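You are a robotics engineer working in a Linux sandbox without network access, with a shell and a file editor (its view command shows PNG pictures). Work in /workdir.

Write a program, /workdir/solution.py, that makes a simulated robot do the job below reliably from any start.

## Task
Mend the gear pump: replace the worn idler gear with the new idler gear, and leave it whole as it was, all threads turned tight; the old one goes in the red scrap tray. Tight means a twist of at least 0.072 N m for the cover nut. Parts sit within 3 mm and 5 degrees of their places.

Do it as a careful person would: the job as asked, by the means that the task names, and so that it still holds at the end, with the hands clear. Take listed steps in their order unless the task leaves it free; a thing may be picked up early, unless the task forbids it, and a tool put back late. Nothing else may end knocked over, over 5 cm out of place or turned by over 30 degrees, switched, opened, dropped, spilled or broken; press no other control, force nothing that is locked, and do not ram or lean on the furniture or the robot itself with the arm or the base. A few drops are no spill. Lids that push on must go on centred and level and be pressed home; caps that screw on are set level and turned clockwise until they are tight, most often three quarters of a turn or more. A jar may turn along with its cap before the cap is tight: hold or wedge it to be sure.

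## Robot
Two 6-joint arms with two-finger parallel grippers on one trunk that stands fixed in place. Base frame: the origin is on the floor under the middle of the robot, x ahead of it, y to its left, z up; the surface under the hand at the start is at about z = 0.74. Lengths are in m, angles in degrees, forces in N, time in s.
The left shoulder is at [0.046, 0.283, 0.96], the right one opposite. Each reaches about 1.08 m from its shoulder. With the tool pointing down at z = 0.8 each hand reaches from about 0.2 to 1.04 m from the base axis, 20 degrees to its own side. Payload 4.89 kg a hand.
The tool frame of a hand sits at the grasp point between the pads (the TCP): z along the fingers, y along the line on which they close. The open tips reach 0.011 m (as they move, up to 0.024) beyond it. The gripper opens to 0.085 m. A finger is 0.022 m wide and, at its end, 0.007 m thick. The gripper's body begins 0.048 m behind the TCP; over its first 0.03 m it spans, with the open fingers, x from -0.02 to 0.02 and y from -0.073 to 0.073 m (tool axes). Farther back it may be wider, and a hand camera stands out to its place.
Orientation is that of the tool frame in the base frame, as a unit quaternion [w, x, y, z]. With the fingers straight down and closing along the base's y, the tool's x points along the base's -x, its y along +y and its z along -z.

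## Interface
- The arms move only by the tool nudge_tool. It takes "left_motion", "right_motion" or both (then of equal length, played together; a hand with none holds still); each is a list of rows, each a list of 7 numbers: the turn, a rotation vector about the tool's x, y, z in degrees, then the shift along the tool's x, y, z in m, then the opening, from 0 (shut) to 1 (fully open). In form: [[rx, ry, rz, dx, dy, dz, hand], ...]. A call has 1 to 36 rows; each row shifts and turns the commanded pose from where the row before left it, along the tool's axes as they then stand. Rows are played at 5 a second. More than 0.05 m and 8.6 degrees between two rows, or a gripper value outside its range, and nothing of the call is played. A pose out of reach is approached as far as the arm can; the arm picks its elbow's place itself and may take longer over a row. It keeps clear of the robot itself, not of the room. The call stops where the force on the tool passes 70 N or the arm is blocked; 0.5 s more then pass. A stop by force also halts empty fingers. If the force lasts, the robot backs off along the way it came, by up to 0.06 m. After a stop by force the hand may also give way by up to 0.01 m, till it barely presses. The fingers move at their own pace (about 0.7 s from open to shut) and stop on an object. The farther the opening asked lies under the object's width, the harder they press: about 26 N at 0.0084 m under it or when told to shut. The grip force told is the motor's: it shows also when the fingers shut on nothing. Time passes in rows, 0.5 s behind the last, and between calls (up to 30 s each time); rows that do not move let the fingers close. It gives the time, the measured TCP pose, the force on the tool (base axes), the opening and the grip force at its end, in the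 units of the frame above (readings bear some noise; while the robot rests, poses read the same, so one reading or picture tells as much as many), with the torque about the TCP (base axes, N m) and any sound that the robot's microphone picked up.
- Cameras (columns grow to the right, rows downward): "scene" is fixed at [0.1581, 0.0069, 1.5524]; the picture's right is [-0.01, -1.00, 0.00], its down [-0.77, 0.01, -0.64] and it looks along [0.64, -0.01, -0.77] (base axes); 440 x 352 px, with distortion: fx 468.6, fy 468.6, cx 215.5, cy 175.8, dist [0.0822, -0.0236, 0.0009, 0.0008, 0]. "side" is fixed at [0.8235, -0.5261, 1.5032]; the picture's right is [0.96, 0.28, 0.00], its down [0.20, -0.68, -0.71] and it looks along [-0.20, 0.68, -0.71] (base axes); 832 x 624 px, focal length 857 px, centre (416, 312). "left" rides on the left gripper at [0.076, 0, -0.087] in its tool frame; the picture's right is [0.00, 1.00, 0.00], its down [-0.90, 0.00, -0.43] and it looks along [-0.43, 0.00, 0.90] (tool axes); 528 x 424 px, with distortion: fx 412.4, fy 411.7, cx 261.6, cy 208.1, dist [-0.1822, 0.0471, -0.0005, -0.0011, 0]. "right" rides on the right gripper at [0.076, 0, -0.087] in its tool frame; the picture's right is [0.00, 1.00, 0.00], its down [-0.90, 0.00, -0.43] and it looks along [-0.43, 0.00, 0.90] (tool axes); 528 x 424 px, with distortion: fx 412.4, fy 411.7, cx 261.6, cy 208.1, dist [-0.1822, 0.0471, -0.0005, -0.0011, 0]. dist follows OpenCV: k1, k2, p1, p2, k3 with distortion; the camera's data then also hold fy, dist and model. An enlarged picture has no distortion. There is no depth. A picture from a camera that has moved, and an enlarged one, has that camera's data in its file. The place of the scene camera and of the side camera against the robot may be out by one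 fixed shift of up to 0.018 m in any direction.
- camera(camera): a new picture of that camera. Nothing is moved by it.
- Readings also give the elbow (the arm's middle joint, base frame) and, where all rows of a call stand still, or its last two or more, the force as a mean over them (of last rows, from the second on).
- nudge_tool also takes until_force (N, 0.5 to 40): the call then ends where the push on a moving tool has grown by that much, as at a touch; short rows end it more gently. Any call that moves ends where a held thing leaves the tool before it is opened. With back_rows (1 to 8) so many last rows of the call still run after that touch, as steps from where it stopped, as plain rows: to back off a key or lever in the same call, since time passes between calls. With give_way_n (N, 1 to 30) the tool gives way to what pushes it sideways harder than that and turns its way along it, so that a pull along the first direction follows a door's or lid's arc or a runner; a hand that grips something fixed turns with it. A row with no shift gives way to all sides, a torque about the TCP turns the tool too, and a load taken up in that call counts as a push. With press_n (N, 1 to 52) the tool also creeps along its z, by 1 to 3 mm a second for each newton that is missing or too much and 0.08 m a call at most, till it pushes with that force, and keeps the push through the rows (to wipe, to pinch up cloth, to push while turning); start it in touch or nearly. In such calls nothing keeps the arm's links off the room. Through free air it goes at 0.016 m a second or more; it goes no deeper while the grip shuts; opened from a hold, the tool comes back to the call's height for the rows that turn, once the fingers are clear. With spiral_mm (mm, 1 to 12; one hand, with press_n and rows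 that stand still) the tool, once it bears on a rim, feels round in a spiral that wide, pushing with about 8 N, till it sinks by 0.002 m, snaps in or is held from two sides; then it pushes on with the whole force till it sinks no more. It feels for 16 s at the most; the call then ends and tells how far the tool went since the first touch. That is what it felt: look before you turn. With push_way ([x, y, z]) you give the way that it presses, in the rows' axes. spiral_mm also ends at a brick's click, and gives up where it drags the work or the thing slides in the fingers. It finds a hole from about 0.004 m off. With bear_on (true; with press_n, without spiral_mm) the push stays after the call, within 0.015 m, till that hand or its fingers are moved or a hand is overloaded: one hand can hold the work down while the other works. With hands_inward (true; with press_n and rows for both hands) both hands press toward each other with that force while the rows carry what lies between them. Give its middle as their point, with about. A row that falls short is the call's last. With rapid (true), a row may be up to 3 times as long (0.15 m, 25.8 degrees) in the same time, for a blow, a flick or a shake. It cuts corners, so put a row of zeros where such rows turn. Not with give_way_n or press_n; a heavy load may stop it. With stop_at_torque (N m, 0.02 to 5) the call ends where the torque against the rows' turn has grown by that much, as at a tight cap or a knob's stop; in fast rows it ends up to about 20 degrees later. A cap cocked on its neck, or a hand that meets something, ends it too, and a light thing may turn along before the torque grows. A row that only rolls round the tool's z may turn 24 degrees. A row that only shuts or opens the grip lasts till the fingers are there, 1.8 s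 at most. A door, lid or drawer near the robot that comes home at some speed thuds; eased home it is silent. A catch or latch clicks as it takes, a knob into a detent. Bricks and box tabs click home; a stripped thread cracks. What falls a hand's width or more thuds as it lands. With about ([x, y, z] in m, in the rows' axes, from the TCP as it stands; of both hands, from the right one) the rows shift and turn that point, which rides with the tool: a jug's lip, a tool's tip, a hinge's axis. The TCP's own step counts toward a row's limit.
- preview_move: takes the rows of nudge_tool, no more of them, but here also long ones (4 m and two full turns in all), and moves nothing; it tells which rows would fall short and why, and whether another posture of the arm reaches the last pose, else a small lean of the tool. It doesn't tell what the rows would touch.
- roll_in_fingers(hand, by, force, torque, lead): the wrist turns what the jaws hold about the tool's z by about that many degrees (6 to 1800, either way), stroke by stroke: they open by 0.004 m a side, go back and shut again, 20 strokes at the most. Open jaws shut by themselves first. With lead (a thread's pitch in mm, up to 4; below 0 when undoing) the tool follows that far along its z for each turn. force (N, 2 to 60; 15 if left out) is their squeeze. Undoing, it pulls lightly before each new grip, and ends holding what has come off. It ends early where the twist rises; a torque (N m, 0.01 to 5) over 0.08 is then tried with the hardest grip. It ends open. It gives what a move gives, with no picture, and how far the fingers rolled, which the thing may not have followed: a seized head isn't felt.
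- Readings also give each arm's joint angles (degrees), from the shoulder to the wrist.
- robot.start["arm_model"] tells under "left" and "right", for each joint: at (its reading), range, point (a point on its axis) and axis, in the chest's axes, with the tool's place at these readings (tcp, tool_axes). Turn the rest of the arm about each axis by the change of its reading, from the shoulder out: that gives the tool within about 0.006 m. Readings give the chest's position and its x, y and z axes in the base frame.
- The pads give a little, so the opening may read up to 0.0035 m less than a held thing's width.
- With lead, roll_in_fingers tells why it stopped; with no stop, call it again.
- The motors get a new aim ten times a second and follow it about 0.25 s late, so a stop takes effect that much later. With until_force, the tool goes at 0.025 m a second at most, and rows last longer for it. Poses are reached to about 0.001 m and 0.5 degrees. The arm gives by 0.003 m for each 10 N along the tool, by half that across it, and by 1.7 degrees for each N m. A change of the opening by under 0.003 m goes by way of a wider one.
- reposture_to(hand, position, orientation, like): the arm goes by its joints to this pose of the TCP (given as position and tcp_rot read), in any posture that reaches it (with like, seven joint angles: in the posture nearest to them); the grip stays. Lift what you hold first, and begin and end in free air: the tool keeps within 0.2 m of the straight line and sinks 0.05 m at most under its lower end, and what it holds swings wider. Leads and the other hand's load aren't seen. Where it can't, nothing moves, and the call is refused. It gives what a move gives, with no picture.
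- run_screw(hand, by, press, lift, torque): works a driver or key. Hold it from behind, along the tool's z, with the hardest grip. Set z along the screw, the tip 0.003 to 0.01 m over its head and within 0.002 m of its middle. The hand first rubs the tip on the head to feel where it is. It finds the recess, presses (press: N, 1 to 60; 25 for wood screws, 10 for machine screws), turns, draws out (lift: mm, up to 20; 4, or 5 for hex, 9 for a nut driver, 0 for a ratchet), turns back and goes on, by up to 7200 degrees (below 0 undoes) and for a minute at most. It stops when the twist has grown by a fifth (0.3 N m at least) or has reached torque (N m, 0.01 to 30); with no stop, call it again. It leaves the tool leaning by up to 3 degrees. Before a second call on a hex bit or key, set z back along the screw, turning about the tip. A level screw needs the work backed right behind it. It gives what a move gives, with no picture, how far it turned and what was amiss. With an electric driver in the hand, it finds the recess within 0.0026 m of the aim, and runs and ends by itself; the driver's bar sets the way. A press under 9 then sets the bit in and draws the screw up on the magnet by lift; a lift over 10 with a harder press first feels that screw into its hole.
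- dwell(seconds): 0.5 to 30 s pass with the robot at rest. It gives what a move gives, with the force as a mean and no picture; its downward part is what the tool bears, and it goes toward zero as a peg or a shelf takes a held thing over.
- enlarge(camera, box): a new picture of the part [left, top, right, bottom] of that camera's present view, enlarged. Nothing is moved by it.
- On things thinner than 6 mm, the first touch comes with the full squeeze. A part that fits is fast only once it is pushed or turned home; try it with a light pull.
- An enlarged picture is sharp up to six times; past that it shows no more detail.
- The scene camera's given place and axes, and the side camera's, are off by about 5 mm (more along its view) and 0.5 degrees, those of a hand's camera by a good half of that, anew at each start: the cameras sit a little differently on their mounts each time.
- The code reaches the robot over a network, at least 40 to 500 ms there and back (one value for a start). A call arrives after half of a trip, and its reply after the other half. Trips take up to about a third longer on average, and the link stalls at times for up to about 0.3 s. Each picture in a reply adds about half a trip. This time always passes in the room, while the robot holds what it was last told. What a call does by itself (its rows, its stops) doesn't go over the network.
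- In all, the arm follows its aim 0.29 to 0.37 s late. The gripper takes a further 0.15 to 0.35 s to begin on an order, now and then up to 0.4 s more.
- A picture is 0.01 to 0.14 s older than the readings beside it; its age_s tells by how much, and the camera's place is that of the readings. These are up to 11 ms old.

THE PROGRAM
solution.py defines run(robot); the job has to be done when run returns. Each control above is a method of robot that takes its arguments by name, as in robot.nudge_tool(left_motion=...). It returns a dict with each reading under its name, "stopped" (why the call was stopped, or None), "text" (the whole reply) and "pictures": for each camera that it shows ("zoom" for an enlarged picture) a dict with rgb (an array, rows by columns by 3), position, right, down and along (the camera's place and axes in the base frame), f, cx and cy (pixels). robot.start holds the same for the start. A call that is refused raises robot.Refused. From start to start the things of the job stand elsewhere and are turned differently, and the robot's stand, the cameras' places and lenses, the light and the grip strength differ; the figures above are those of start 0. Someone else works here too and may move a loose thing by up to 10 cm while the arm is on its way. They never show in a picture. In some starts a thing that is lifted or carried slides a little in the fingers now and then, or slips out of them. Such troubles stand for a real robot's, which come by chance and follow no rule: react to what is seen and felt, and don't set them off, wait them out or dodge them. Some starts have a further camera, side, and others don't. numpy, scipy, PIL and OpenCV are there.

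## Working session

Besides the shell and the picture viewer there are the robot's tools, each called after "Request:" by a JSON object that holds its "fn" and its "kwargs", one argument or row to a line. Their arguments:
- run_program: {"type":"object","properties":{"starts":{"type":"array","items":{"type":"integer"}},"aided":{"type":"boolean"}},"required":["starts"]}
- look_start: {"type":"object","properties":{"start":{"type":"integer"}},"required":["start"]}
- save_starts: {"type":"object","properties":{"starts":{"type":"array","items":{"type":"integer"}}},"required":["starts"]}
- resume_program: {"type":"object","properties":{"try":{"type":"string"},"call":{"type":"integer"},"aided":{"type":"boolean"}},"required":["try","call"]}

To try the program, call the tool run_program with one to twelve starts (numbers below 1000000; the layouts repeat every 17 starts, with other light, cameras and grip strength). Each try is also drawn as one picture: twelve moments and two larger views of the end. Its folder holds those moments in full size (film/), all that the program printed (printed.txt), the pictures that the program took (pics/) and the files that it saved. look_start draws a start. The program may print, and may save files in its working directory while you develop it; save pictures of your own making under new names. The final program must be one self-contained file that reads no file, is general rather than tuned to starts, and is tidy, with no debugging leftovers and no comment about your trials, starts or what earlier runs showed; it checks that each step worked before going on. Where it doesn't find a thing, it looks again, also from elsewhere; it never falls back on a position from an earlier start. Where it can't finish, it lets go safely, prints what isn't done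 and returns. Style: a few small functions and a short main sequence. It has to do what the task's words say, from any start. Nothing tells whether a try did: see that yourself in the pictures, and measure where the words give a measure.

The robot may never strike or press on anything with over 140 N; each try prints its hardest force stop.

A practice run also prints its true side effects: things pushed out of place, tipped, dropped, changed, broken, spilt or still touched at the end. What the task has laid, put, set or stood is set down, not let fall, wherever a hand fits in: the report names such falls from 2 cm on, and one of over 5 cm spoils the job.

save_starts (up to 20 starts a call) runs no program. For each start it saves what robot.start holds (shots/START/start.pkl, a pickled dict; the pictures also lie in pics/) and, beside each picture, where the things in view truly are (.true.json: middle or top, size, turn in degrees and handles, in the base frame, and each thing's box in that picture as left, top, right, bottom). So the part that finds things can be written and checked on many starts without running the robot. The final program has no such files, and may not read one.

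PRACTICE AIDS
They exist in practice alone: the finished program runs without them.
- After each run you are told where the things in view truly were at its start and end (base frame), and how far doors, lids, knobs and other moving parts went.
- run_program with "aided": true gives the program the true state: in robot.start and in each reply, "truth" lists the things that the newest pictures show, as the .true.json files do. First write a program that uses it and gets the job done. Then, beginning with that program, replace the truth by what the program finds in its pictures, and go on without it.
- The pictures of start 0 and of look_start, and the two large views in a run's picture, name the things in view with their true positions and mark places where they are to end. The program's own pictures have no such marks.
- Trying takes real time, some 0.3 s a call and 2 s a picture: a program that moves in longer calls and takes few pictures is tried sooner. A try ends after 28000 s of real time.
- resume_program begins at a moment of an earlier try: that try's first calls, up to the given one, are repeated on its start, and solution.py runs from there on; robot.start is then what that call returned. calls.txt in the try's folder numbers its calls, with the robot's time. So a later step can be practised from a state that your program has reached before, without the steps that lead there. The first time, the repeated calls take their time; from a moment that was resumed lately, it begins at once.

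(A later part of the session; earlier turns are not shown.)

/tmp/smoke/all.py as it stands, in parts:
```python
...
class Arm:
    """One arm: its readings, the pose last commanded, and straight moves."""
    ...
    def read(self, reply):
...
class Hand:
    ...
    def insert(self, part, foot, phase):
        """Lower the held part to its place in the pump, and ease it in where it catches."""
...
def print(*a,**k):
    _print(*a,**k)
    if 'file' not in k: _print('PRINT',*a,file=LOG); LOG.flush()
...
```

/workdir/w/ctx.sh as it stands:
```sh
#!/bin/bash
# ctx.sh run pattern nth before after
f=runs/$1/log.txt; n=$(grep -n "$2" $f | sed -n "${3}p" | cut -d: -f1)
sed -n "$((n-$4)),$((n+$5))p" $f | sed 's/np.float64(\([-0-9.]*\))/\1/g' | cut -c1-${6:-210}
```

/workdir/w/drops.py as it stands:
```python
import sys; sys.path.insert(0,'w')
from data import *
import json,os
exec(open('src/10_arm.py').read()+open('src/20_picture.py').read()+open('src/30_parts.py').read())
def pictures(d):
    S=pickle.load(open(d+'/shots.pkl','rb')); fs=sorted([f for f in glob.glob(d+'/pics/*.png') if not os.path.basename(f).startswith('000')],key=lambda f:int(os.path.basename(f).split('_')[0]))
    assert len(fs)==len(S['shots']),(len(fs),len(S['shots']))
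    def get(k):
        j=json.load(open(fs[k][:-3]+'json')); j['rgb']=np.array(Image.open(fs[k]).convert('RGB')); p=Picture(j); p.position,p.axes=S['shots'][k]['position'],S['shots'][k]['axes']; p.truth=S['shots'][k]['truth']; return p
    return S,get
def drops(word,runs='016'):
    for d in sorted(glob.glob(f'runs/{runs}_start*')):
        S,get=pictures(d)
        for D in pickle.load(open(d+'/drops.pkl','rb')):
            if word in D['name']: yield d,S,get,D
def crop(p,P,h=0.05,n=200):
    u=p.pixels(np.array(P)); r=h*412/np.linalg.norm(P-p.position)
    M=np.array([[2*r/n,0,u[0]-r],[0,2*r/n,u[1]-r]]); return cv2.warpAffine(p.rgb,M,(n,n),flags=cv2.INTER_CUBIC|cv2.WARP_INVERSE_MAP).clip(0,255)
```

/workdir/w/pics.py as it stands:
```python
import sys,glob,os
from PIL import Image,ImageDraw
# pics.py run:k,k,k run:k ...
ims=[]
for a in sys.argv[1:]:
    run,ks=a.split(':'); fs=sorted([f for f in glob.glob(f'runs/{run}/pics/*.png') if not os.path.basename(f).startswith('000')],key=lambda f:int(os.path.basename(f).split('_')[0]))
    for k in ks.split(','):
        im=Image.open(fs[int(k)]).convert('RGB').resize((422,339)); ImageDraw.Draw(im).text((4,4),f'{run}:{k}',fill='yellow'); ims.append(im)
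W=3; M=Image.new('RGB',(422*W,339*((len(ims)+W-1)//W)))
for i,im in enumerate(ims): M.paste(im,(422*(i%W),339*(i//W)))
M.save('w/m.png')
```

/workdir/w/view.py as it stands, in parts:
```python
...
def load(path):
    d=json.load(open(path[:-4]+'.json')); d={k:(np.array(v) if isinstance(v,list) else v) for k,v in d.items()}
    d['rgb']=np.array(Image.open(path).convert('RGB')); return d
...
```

```bash
cd /workdir && for r in 63 73; do w/ctx.sh 021_start$r "screw_on, nut .: the fingers" 1 16 0 150 | grep "picture\|examined\|take"; done; sed 's/np.float64(\([-0-9.]*\))/\1/g' runs/021_start65/log.txt | grep -B8 "examined True mine \[747.8" | grep picture;  w/ctx.sh 021_start72 "scrap, the worn gear: the fingers" 1 16 0 150 | grep "picture\|examined\|take"; grep "take nut 4\|take the worn" runs/021_start73/log.txt runs/021_start72/log.txt; grep "take nut 1" runs/021_start63/log.txt
```

```text
      #491 picture 69
      #493 picture 70
      #495 picture 71
  = examined True mine [777.1 424.4 750.7] tilt 0 yaw 16 | cover nut est-true [ 0.1 -0.6  0.7] yaw 167.0 tilt 0
  > take nut 1 [777.1 424.4 740.7] <16 0> 0.013
      #380 picture 54
      #382 picture 55
  = examined True mine [461.8 547.5 749.6] tilt 0 yaw 0 | cover nut est-true [-0.2 -0.5 -0.4] yaw 90.0 tilt 0
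  > take nut 4 [461.8 547.5 739.6] <-0 0> 0.013
      #270 picture 72
      #272 picture 73
      #274 picture 74
      #201 picture 21
      #203 picture 22
      #205 picture 23
      #207 picture 24
      #209 picture 25
  = examined True mine [670.4 109.8 760.2] tilt 90 yaw -90 | worn idler gear est-true [-0.6 -1.2 -0.8] yaw -89.0 tilt 90
  > take the worn gear [697.4 109.8 750.2] <-0 0> 0.012
runs/021_start73/log.txt:  > take the worn gear [585.5 512.2 818.1] <0 0> 0.012
runs/021_start73/log.txt:  > take the worn gear [601.1 502.7 834.5] <-34 0> 0.012
runs/021_start73/log.txt:  > take nut 4 [461.8 547.5 739.6] <-0 0> 0.013
runs/021_start73/log.txt:  > take nut 4 [465.4 512.7 739.8] <-120 0> 0.013
runs/021_start73/log.txt:  > take nut 4 [465.4 513.1 739. ] <60 0> 0.013
runs/021_start73/log.txt:  > take nut 4 [465.4 512.7 740. ] <-0 14> 0.013
runs/021_start73/log.txt:  > take nut 4 [465.4 512.7 738.8] <-60 29> 0.013
runs/021_start73/log.txt:  > take nut 4 [457.4 431.5 739.8] <180 0> 0.013
runs/021_start72/log.txt:  > take the worn gear [705.4 -52.1 818.2] <-45 0> 0.012
runs/021_start72/log.txt:  > take the worn gear [697.4 109.8 750.2] <-0 0> 0.012
runs/021_start72/log.txt:  > take the worn gear [671.4 110.8 742.2] <-0 0> 0.036
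runs/021_start72/log.txt:  > take the worn gear [698.3 101.4 749. ] <-3 0> 0.012
runs/021_start72/log.txt:  > take the worn gear [699.3 102.4 753.1] <179 0> 0.012
runs/021_start72/log.txt:  > take nut 4 [750.9  79.4 739.1] <16 0> 0.013
  > take nut 1 [777.1 424.4 740.7] <16 0> 0.013
  > take nut 1 [776.5 424.4 740.5] <140 0> 0.013
  > take nut 1 [776.9 425.  739.9] <-44 14> 0.013
  > take nut 1 [776.7 424.4 740.1] <72 14> 0.013
  > take nut 1 [777.1 424.4 739.5] <-100 0> 0.013
  > take nut 1 [776.5 424.6 740.5] <84 0> 0.013
  > take nut 1 [776.9 424.6 740.7] <136 29> 0.013
  > take nut 1 [776.5 424.6 740.1] <16 29> 0.013
```

```bash
cd /workdir && python3 w/pics.py 021_start63:69,70 021_start73:54,55 021_start65:72,73 021_start72:24,25 021_start68:9 && w/ctx.sh 021_start73 "screw_on, nut .: the fingers" 1 9 14 150 | grep -v picture; grep "set_down nut\|= pump" runs/021_start73/log.txt
```

```text
      #381 t=896.2 n=9 p=[465.6 518.3 885.1] yaw=96.2 lean=[-0.1  0.1] w=85.0 g=0.2 F=[-0.3, 0.21, -0.02] T=0.0  
  = examined True mine [461.8 547.5 749.6] tilt 0 yaw 0 | cover nut est-true [-0.2 -0.5 -0.4] yaw 90.0 tilt 0
  > take nut 4 [461.8 547.5 739.6] <-0 0> 0.013
      #383 t=901.5 n=8 p=[463.  547.8 885. ] yaw=0.2 lean=[-0.1  0.1] w=21.7 g=0.2 F=[-0.45, 0.76, -0.14] T=0.01  
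      #384 t=903.3 n=5 p=[461.1 549.1 795.7] yaw=0.2 lean=[-0.1  0.1] w=21.7 g=0.1 F=[0.28, 0.22, -0.55] T=0.02  
      #385 t=904.7 n=3 p=[461.8 548.  798.4] yaw=-0.3 lean=[-0.1  0.1] w=21.7 g=0.0 F=[-0.03, 0.32, -0.16] T=0.0  
      #386 t=907.1 n=16 p=[461.8 546.3 774.7] yaw=-0.3 lean=[-0.1  0.1] w=21.7 g=0.1 F=[-0.8, 0.2, -0.4] T=-0.03 {'until_force': 3} 
PRINT screw_on, nut 4: the fingers did not come down round it
  > free nut 4
  > let_go nut 4
      #387 t=908.4 n=1 p=[461.8 546.3 774.9] yaw=-0.3 lean=[-0.1  0.1] w=33.0 g=0.1 F=[0.11, 0.04, 0.32] T=-0.02  
>> screw_on nut 4
  > examine nut 4 [461.8 547.5 749.6]
      #388 t=910.2 n=5 p=[461.8 546.7 885.6] yaw=-0.3 lean=[-0.1  0.1] w=33.0 g=0.0 F=[-0.47, -0.49, 0.3] T=0.02  
      #389 t=913.2 n=8 p=[463.4 579.2 884.5] yaw=-93.9 lean=[ 0. -0.] w=85.3 g=0.0 F=[0.08, -0.01, 0.1] T=-0.02  
      #391 t=916.5 n=10 p=[435.2 529.6 886. ] yaw=36.2 lean=[0.2 0.1] w=85.3 g=0.1 F=[-0.46, -0.66, -0.2] T=-0.01  
  = examined True mine [465.4 512.7 749.8] tilt 0 yaw 0 | cover nut est-true [ 0.4 -0.3 -0.2] yaw 91.0 tilt 0
  > take nut 4 [465.4 512.7 739.8] <-120 0> 0.013
      #393 t=922.6 n=11 p=[465.6 512.4 884.5] yaw=-119.9 lean=[ 0.1 -0.5] w=22.2 g=0.1 F=[0.07, -0.4, 0.13] T=-0.05  
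      #394 t=924.4 n=5 p=[465.  512.9 798. ] yaw=-119.9 lean=[-0.2 -0.1] w=22.2 g=0.1 F=[0.39, 0.13, -0.46] T=0.02  
  = pump [570.  512.2 740.1] 0.07166995340718982
  > set_down nut 1 [694.  544.2 740.1] <-180 0>
  > set_down nut 2 [458.  484.2 740.1] <0 0>
  > set_down nut 2 [458.  484.2 740.1] <0 0>
  > set_down nut 3 [682.  416.2 740.1] <-96 21>
  > set_down nut 3 [678.  416.2 740.1] <90 48>
  > set_down nut 3 [678.  416.2 740.1] <0 0>
  > set_down nut 4 [462.  548.2 740.1] <0 0>
  > set_down nut 4 [458.  432.2 740.1] <120 29>
```

View /workdir/w/m.png

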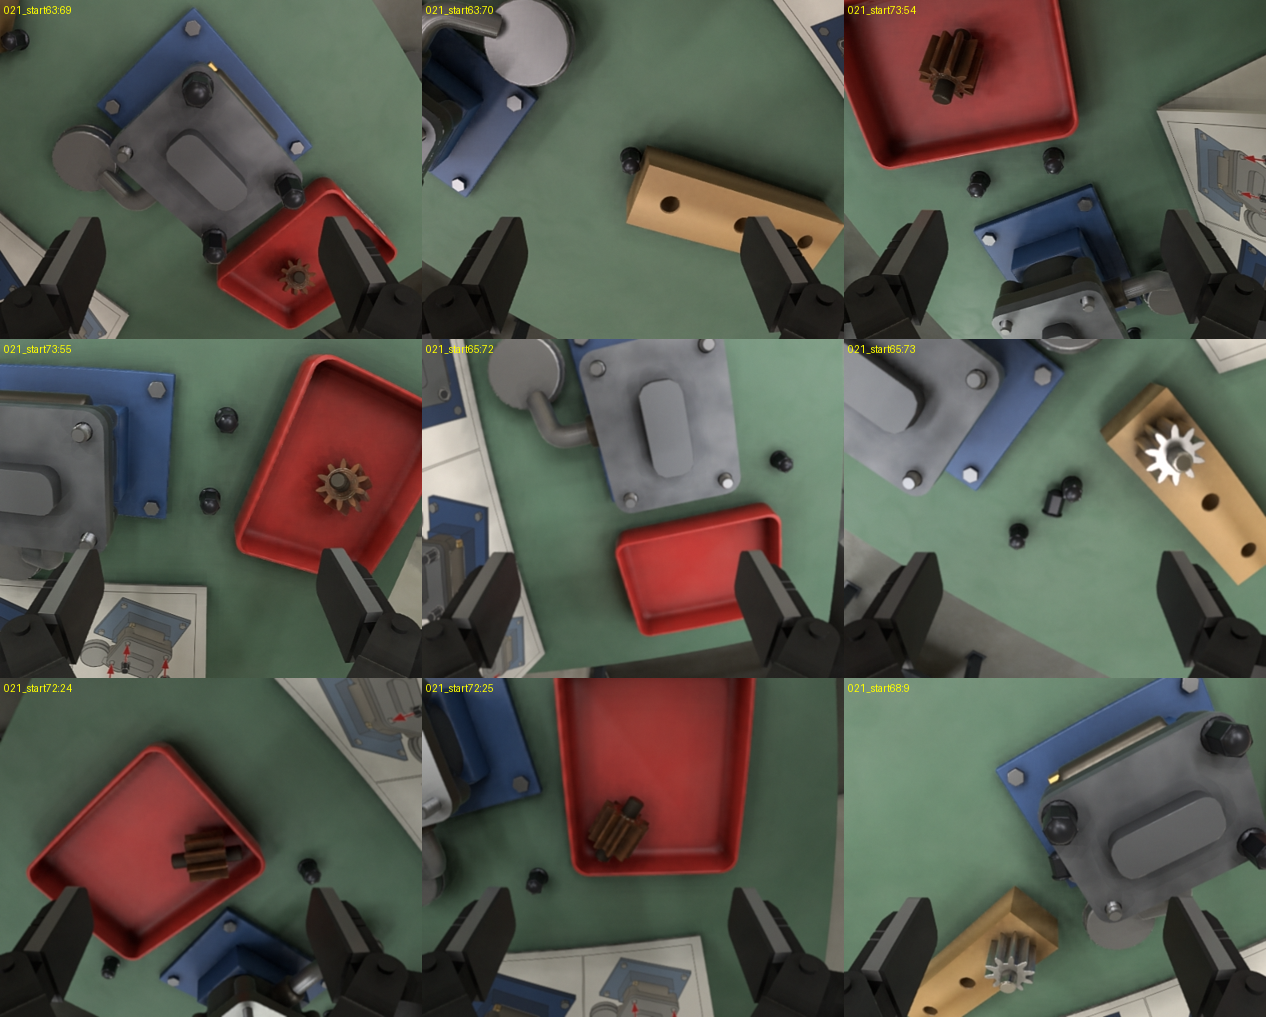

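```bash
cd /workdir && for r in 65 73 72 69; do echo $r; grep -B8 "did not come down" runs/021_start$r/log.txt | grep "> take\|until_force" | cut -c1-135; done; w/ctx.sh 021_start63 "does not go in" 1 14 0 200
```

```text
65
  > take nut 4 [747.8 387.2 739.8] <108 0> 0.014
      #278 t=705.5 n=16 p=[748.7 387.7 780.7] yaw=107.7 lean=[-0.   0.2] w=23.7 g=0.1 F=[0.7, -0.9, -0.3] T=0.01 {'until_force': 3} 
  > take nut 4 [748.4 387.4 740.6] <-72 0> 0.014
      #378 t=952.3 n=16 p=[748.8 388.5 780.6] yaw=-72.4 lean=[ 0.4 -0.2] w=23.3 g=0.2 F=[0.6, -0.5, -0.2] T=0.01 {'until_force': 3} 
  > take nut 4 [810.3 376.6 740.5] <-132 49> 0.014
      #408 t=1021.9 n=16 p=[801.3 360.9 803. ] yaw=-131.6 lean=[ 36.4 -33.4] w=23.1 g=0.1 F=[0.2, -0.2, -0.3] T=0.01 {'until_force': 3}
  > take nut 4 [810.7 376.2 740.5] <48 49> 0.014
      #418 t=1045.2 n=16 p=[802.2 359.8 803.9] yaw=48.1 lean=[ 36.3 -33.9] w=23.6 g=0.1 F=[0.2, -0.7, -0.2] T=-0.04 {'until_force': 3} 
  > take nut 4 [807.5 368.9 741.3] <-132 49> 0.014
      #464 t=1148.1 n=16 p=[800.3 353.  800.9] yaw=-131.4 lean=[ 36.4 -33.4] w=22.8 g=0.0 F=[0.2, 0.4, 0.0] T=0.0 {'until_force': 3} ['
73
  > take nut 4 [461.8 547.5 739.6] <-0 0> 0.013
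      #386 t=907.1 n=16 p=[461.8 546.3 774.7] yaw=-0.3 lean=[-0.1  0.1] w=21.7 g=0.1 F=[-0.8, 0.2, -0.4] T=-0.03 {'until_force': 3} 
  > take nut 4 [465.4 512.7 739.8] <-120 0> 0.013
      #395 t=926.9 n=16 p=[465.9 512.1 771.5] yaw=-119.9 lean=[-0.2 -0.3] w=22.2 g=0.0 F=[-0.5, -0.6, 0.2] T=-0.02 {'until_force': 3} 
  > take nut 4 [465.4 513.1 739. ] <60 0> 0.013
      #404 t=945.8 n=16 p=[466.2 513.9 771.8] yaw=60.0 lean=[-0.1 -0.2] w=22.1 g=0.0 F=[-0.3, 0.5, -0.1] T=-0.02 {'until_force': 3} 
  > take nut 4 [465.4 512.7 740. ] <-0 14> 0.013
      #415 t=967.9 n=16 p=[459.5 512.4 776.7] yaw=-0.2 lean=[ -0.4 -14.4] w=21.7 g=0.1 F=[0.2, -0.5, -0.8] T=0.0 {'until_force': 3} 
72
  > take the worn gear [697.4 109.8 750.2] <-0 0> 0.012
      #212 t=531.0 n=16 p=[697.4 109.9 794.1] yaw=0.2 lean=[-0.   0.1] w=20.7 g=0.2 F=[0.3, -0.4, 0.2] T=-0.01 {'until_force': 3} 
  > take the worn gear [671.4 110.8 742.2] <-0 0> 0.036
      #223 t=556.2 n=20 p=[670.8 111.  785.6] yaw=-0.3 lean=[-0.1  0. ] w=45.3 g=0.0 F=[-0.1, 0.3, 0.6] T=0.01 {'until_force': 3} 
  > take the worn gear [698.3 101.4 749. ] <-3 0> 0.012
      #233 t=578.8 n=16 p=[698.6 101.8 793.8] yaw=-3.0 lean=[-0.1 -0.2] w=21.8 g=0.0 F=[-0.3, 0.4, 0.3] T=0.02 {'until_force': 3} 
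  > take the worn gear [699.3 102.4 753.1] <179 0> 0.012
      #242 t=599.9 n=16 p=[699.8 101.7 793.9] yaw=179.3 lean=[ 0.2 -0.1] w=20.8 g=0.0 F=[0.3, -1.1, 0.7] T=0.0 {'until_force': 3} 
69
  > take the cover [ 709.8 -147.3  748.3] <-45 0> 0.023
      #402 t=898.8 n=16 p=[ 709.7 -146.8  782.1] yaw=-45.0 lean=[ 0. -0.] w=31.5 g=0.1 F=[-0.5, -0.1, 0.3] T=0.01 {'until_force': 3} 
      #287 t=665.9 n=12 p=[798.6 368.2 852.5] yaw=-16.4 lean=[0.  0.3] w=11.9 g=31.9 F=[-0.8, 0.3, -1.7] T=0.0 {'until_force': 16} 
  > insert the new gear [635.4 361.9 778.5] 18.3678
  > carry the new gear [635.4 361.9 804.5] <-18 0>
      #288 t=667.4 n=4 p=[799.2 367.9 926.4] yaw=-16.4 lean=[0.1 0.1] w=11.9 g=32.0 F=[-0.37, -0.34, -1.35] T=0.01  
      #289 t=669.5 n=7 p=[636.3 361.7 923.2] yaw=-17.4 lean=[0.3 0.2] w=11.9 g=31.6 F=[-0.58, -0.15, -2.04] T=-0.01  
  > lower [635.4 361.9 804.5] <-18 0> 0.05 inf
      #290 t=670.9 n=3 p=[635.9 362.3 895.3] yaw=-17.5 lean=[ 0.1 -0. ] w=11.9 g=31.7 F=[0.24, 0.12, -2.1] T=0.05  
      #291 t=672.2 n=3 p=[636.  362.3 895.7] yaw=-17.5 lean=[ 0.1 -0. ] w=11.9 g=31.3 F=[0.1, -0.04, -1.97] T=0.0  
      #292 t=673.6 n=3 p=[635.6 361.2 896. ] yaw=-17.9 lean=[ 0.1 -0. ] w=11.9 g=31.4 F=[-0.05, -0.29, -2.06] T=-0.02  
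      #293 t=676.5 n=36 p=[635.9 360.7 885.6] yaw=-17.9 lean=[ 0.1 -0.1] w=11.9 g=32.1 F=[1.4, -0.1, -1.0] T=0.0 {'until_force': 6} 
  = bore at 39.3
      #294 t=682.1 n=24 p=[636.4 361.4 885. ] yaw=-17.9 lean=[-0.  -0.2] w=11.9 g=32.0 F=[1.5, -0.3, 3.4] T=-0.01 {'press_n': 5, 'give_way_n': 2} 
      #295 t=693.7 n=10 p=[635.5 363.9 872.1] yaw=-17.0 lean=[-1.2 -0.5] w=11.6 g=32.1 F=[2.22, -0.77, 5.49] T=-0.01 {'press_n': 8, 'spiral_mm': 3} ['the left tool went since the first touch: [-0.0007
      #296 t=699.2 n=24 p=[637.7 362.4 869.6] yaw=-16.9 lean=[-1.1 -0.9] w=11.6 g=31.4 F=[3.6, -1.4, 3.4] T=-0.03 {'press_n': 5, 'give_way_n': 2} 
PRINT put_in, the new gear: it does not go in
```

```bash
cd /workdir && grep -A8 "take nut 4 \[810.3\|take nut 4 \[807.5" runs/021_start65/log.txt | cut -c1-330; w/ctx.sh 021_start69 "did not come down" 1 9 9 150 | grep -v picture
```

```text
  > take nut 4 [810.3 376.6 740.5] <-132 49> 0.014
      #405 t=1015.7 n=17 p=[797.3 361.9 884.5] yaw=-132.0 lean=[ 36.  -32.6] w=23.1 g=0.1 F=[-0.12, 0.12, -0.09] T=-0.02  
      #406 t=1017.5 n=5 p=[799.  363.6 797.3] yaw=-131.9 lean=[ 36.  -32.5] w=23.1 g=0.1 F=[0.26, 0.04, 0.14] T=0.01  
      #407 t=1019.0 n=3 p=[798.4 362.7 797.3] yaw=-132.1 lean=[ 36.2 -32.3] w=23.1 g=0.0 F=[0.02, -0.11, 0.25] T=0.03  
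      #408 t=1021.9 n=16 p=[801.3 360.9 803. ] yaw=-131.6 lean=[ 36.4 -33.4] w=23.1 g=0.1 F=[0.2, -0.2, -0.3] T=0.01 {'until_force': 3} ['the left forearm leant on something, up to 78 N', 'hardest press of base, trunk or arm so far: 76 N', 'stops so far: 1', 'stopped in row 8 (left hand): the arm was blocked (forearm on somethin
PRINT take_off, nut 4: the fingers did not come down round it
  > free nut 4
  > let_go nut 4
      #409 t=1023.3 n=1 p=[801.4 360.9 803.1] yaw=-131.6 lean=[ 36.4 -33.4] w=33.8 g=0.0 F=[-0.05, 0.24, 0.18] T=-0.02  ['hardest press of base, trunk or arm so far: 76 N', 'stops so far: 1']
--
  > take nut 4 [807.5 368.9 741.3] <-132 49> 0.014
      #461 t=1141.9 n=17 p=[797.5 353.5 886. ] yaw=-132.1 lean=[ 36.2 -32.4] w=22.8 g=0.1 F=[0.1, 0.12, 0.18] T=0.02  ['hardest press of base, trunk or arm so far: 77 N', 'stops so far: 2']
      #462 t=1143.7 n=5 p=[793.5 354.4 801.1] yaw=-132.1 lean=[ 36.2 -32.4] w=22.8 g=0.0 F=[-0.06, 0.17, 0.4] T=-0.03  ['hardest press of base, trunk or arm so far: 77 N', 'stops so far: 2']
      #463 t=1145.1 n=3 p=[795.5 355.6 798.4] yaw=-131.8 lean=[ 36.1 -32.6] w=22.8 g=0.1 F=[0.02, 0.37, -0.19] T=0.02  ['hardest press of base, trunk or arm so far: 77 N', 'stops so far: 2']
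      #464 t=1148.1 n=16 p=[800.3 353.  800.9] yaw=-131.4 lean=[ 36.4 -33.4] w=22.8 g=0.0 F=[0.2, 0.4, 0.0] T=0.0 {'until_force': 3} ['the left forearm leant on something, up to 78 N', 'hardest press of base, trunk or arm so far: 77 N', 'stops so far: 3', 'stopped in row 8 (left hand): the arm was blocked (forearm on something o
PRINT take_off, nut 4: the fingers did not come down round it
PRINT Stopped: nut 4 failed again and again. Not done: take_off, nut 4; take_off, the cover; identify, the worn gear; scrap, the worn gear; put_in, the new gear; put_in, the cover; screw_on, nut 4; screw_on, nut 3; screw_on, nut 2; screw_on, nut 1; scrap, the worn gear
  > free nut 4
  > let_go nut 4
  = examined True mine [ 709.8 -147.3  744.3] tilt 0 yaw -45 | pump cover est-true [-0.2 -0.3 -4.7] yaw -45.0 tilt 0
  > take the cover [ 709.8 -147.3  748.3] <-45 0> 0.023
      #397 t=891.4 n=9 p=[ 709.6 -147.5  884.9] yaw=-45.1 lean=[-0.1  0.3] w=31.5 g=0.1 F=[0.3, 0.6, 0.37] T=0.04  
      #398 t=892.9 n=4 p=[ 711.5 -147.3  808.2] yaw=-45.5 lean=[ 0. -0.] w=31.5 g=0.1 F=[0.6, 0.22, -0.42] T=0.01  
      #399 t=894.1 n=3 p=[ 710.  -146.5  807.3] yaw=-45.0 lean=[ 0. -0.] w=31.5 g=0.1 F=[-0.08, 0.15, -0.28] T=-0.03  
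      #400 t=895.4 n=3 p=[ 709.5 -148.   807.2] yaw=-45.0 lean=[ 0. -0.] w=31.5 g=0.0 F=[-0.12, 0.05, -0.08] T=-0.03  
      #401 t=896.6 n=3 p=[ 709.2 -146.9  807.2] yaw=-45.0 lean=[ 0. -0.] w=31.5 g=0.0 F=[-0.09, 0.23, 0.47] T=-0.01  
      #402 t=898.8 n=16 p=[ 709.7 -146.8  782.1] yaw=-45.0 lean=[ 0. -0.] w=31.5 g=0.1 F=[-0.5, -0.1, 0.3] T=0.01 {'until_force': 3} 
PRINT put_in, the cover: the fingers did not come down round it
  > free the cover
  > let_go the cover
      #403 t=900.1 n=1 p=[ 709.7 -146.8  782.1] yaw=-45.0 lean=[ 0. -0.] w=42.9 g=0.1 F=[0.1, -0.14, 0.21] T=-0.01  
>> put_in the cover
  > examine the cover [ 709.8 -147.3  744.3]
      #404 t=901.7 n=5 p=[ 709.8 -147.1  884.5] yaw=-45.0 lean=[ 0. -0.] w=42.9 g=0.2 F=[-0.57, -0.18, 0.35] T=0.02  
      #405 t=904.4 n=7 p=[ 727.  -118.2  884.9] yaw=-118.6 lean=[-0.   0.3] w=85.0 g=0.1 F=[0.25, -0.35, -0.02] T=-0.01  
      #407 t=907.1 n=10 p=[ 676.1 -154.5  886.5] yaw=11.5 lean=[0.2 0. ] w=85.0 g=0.1 F=[-0.59, -0.55, 0.11] T=-0.01  
```

```bash
cd /workdir && cat > w/t35.py <<'EOF'
import sys,types; sys.path.insert(0,'w')
exec(open('w/drops.py').read())
st=pickle.load(open('shots/0/start.pkl','rb'))
for side in ('left','right'):
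    m=st['arm_model'][side]; print(side,'tcp',m['tcp'])
    for p,a,r in zip(m['point'],m['axis'],m['range']): print('  ',np.round(p,3),np.round(a,2),r)
    a=Arm(types.SimpleNamespace(start=st),side); print(a.offset,a.span,a.hand_length,a.wrist_length)
EOF
python3 w/t35.py; grep -l "leant on\|was blocked" runs/*/log.txt; grep -h -A1 "^.*#40[78] \|^ *40[78]" runs/021_start65/calls.txt | head
```

```text
left tcp [0.5785, 0.2317, 0.0943]
   [0.06 0.42 0.  ] [ 0.  0. -1.] [-170.0, 170.0]
   [0.046 0.283 0.   ] [0.1  0.99 0.  ] [-95.0, 112.0]
   [0.046 0.283 0.   ] [0. 0. 0.] [0.0, 0.0]
   [0.112 0.408 0.422] [0.1  0.99 0.  ] [2.0, 164.0]
   [0.492 0.368 0.336] [-0.1  -0.99  0.  ] [-66.0, 273.0]
   [0.479 0.242 0.336] [ 0.99 -0.1   0.  ] [-170.0, 170.0]
   [0.578 0.232 0.236] [0. 0. 1.] [-175.0, 175.0]
-0.13400021 0.8169734643024644 0.24209999999999998 0.10003169497714215
right tcp [0.6698, -0.2476, 0.082]
   [ 0.06 -0.42  0.  ] [0. 0. 1.] [-170.0, 170.0]
   [ 0.051 -0.282  0.   ] [-0.06  1.    0.  ] [-95.0, 112.0]
   [ 0.051 -0.282  0.   ] [0. 0. 0.] [0.0, 0.0]
   [ 0.195 -0.405  0.403] [-0.06  1.    0.  ] [2.0, 164.0]
   [ 0.578 -0.381  0.324] [ 0.06 -1.    0.  ] [-66.0, 273.0]
   [ 0.57  -0.254  0.324] [-1.   -0.06 -0.  ] [-170.0, 170.0]
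   [ 0.67  -0.248  0.224] [ 0.  0. -1.] [-175.0, 175.0]
0.1340819 0.816979772173551 0.242 0.10009845153647481
runs/020_start49/log.txt
runs/021_start65/log.txt
407 1019.0 s nudge_tool
408 1021.9 s nudge_tool
409 1023.3 s nudge_tool
```

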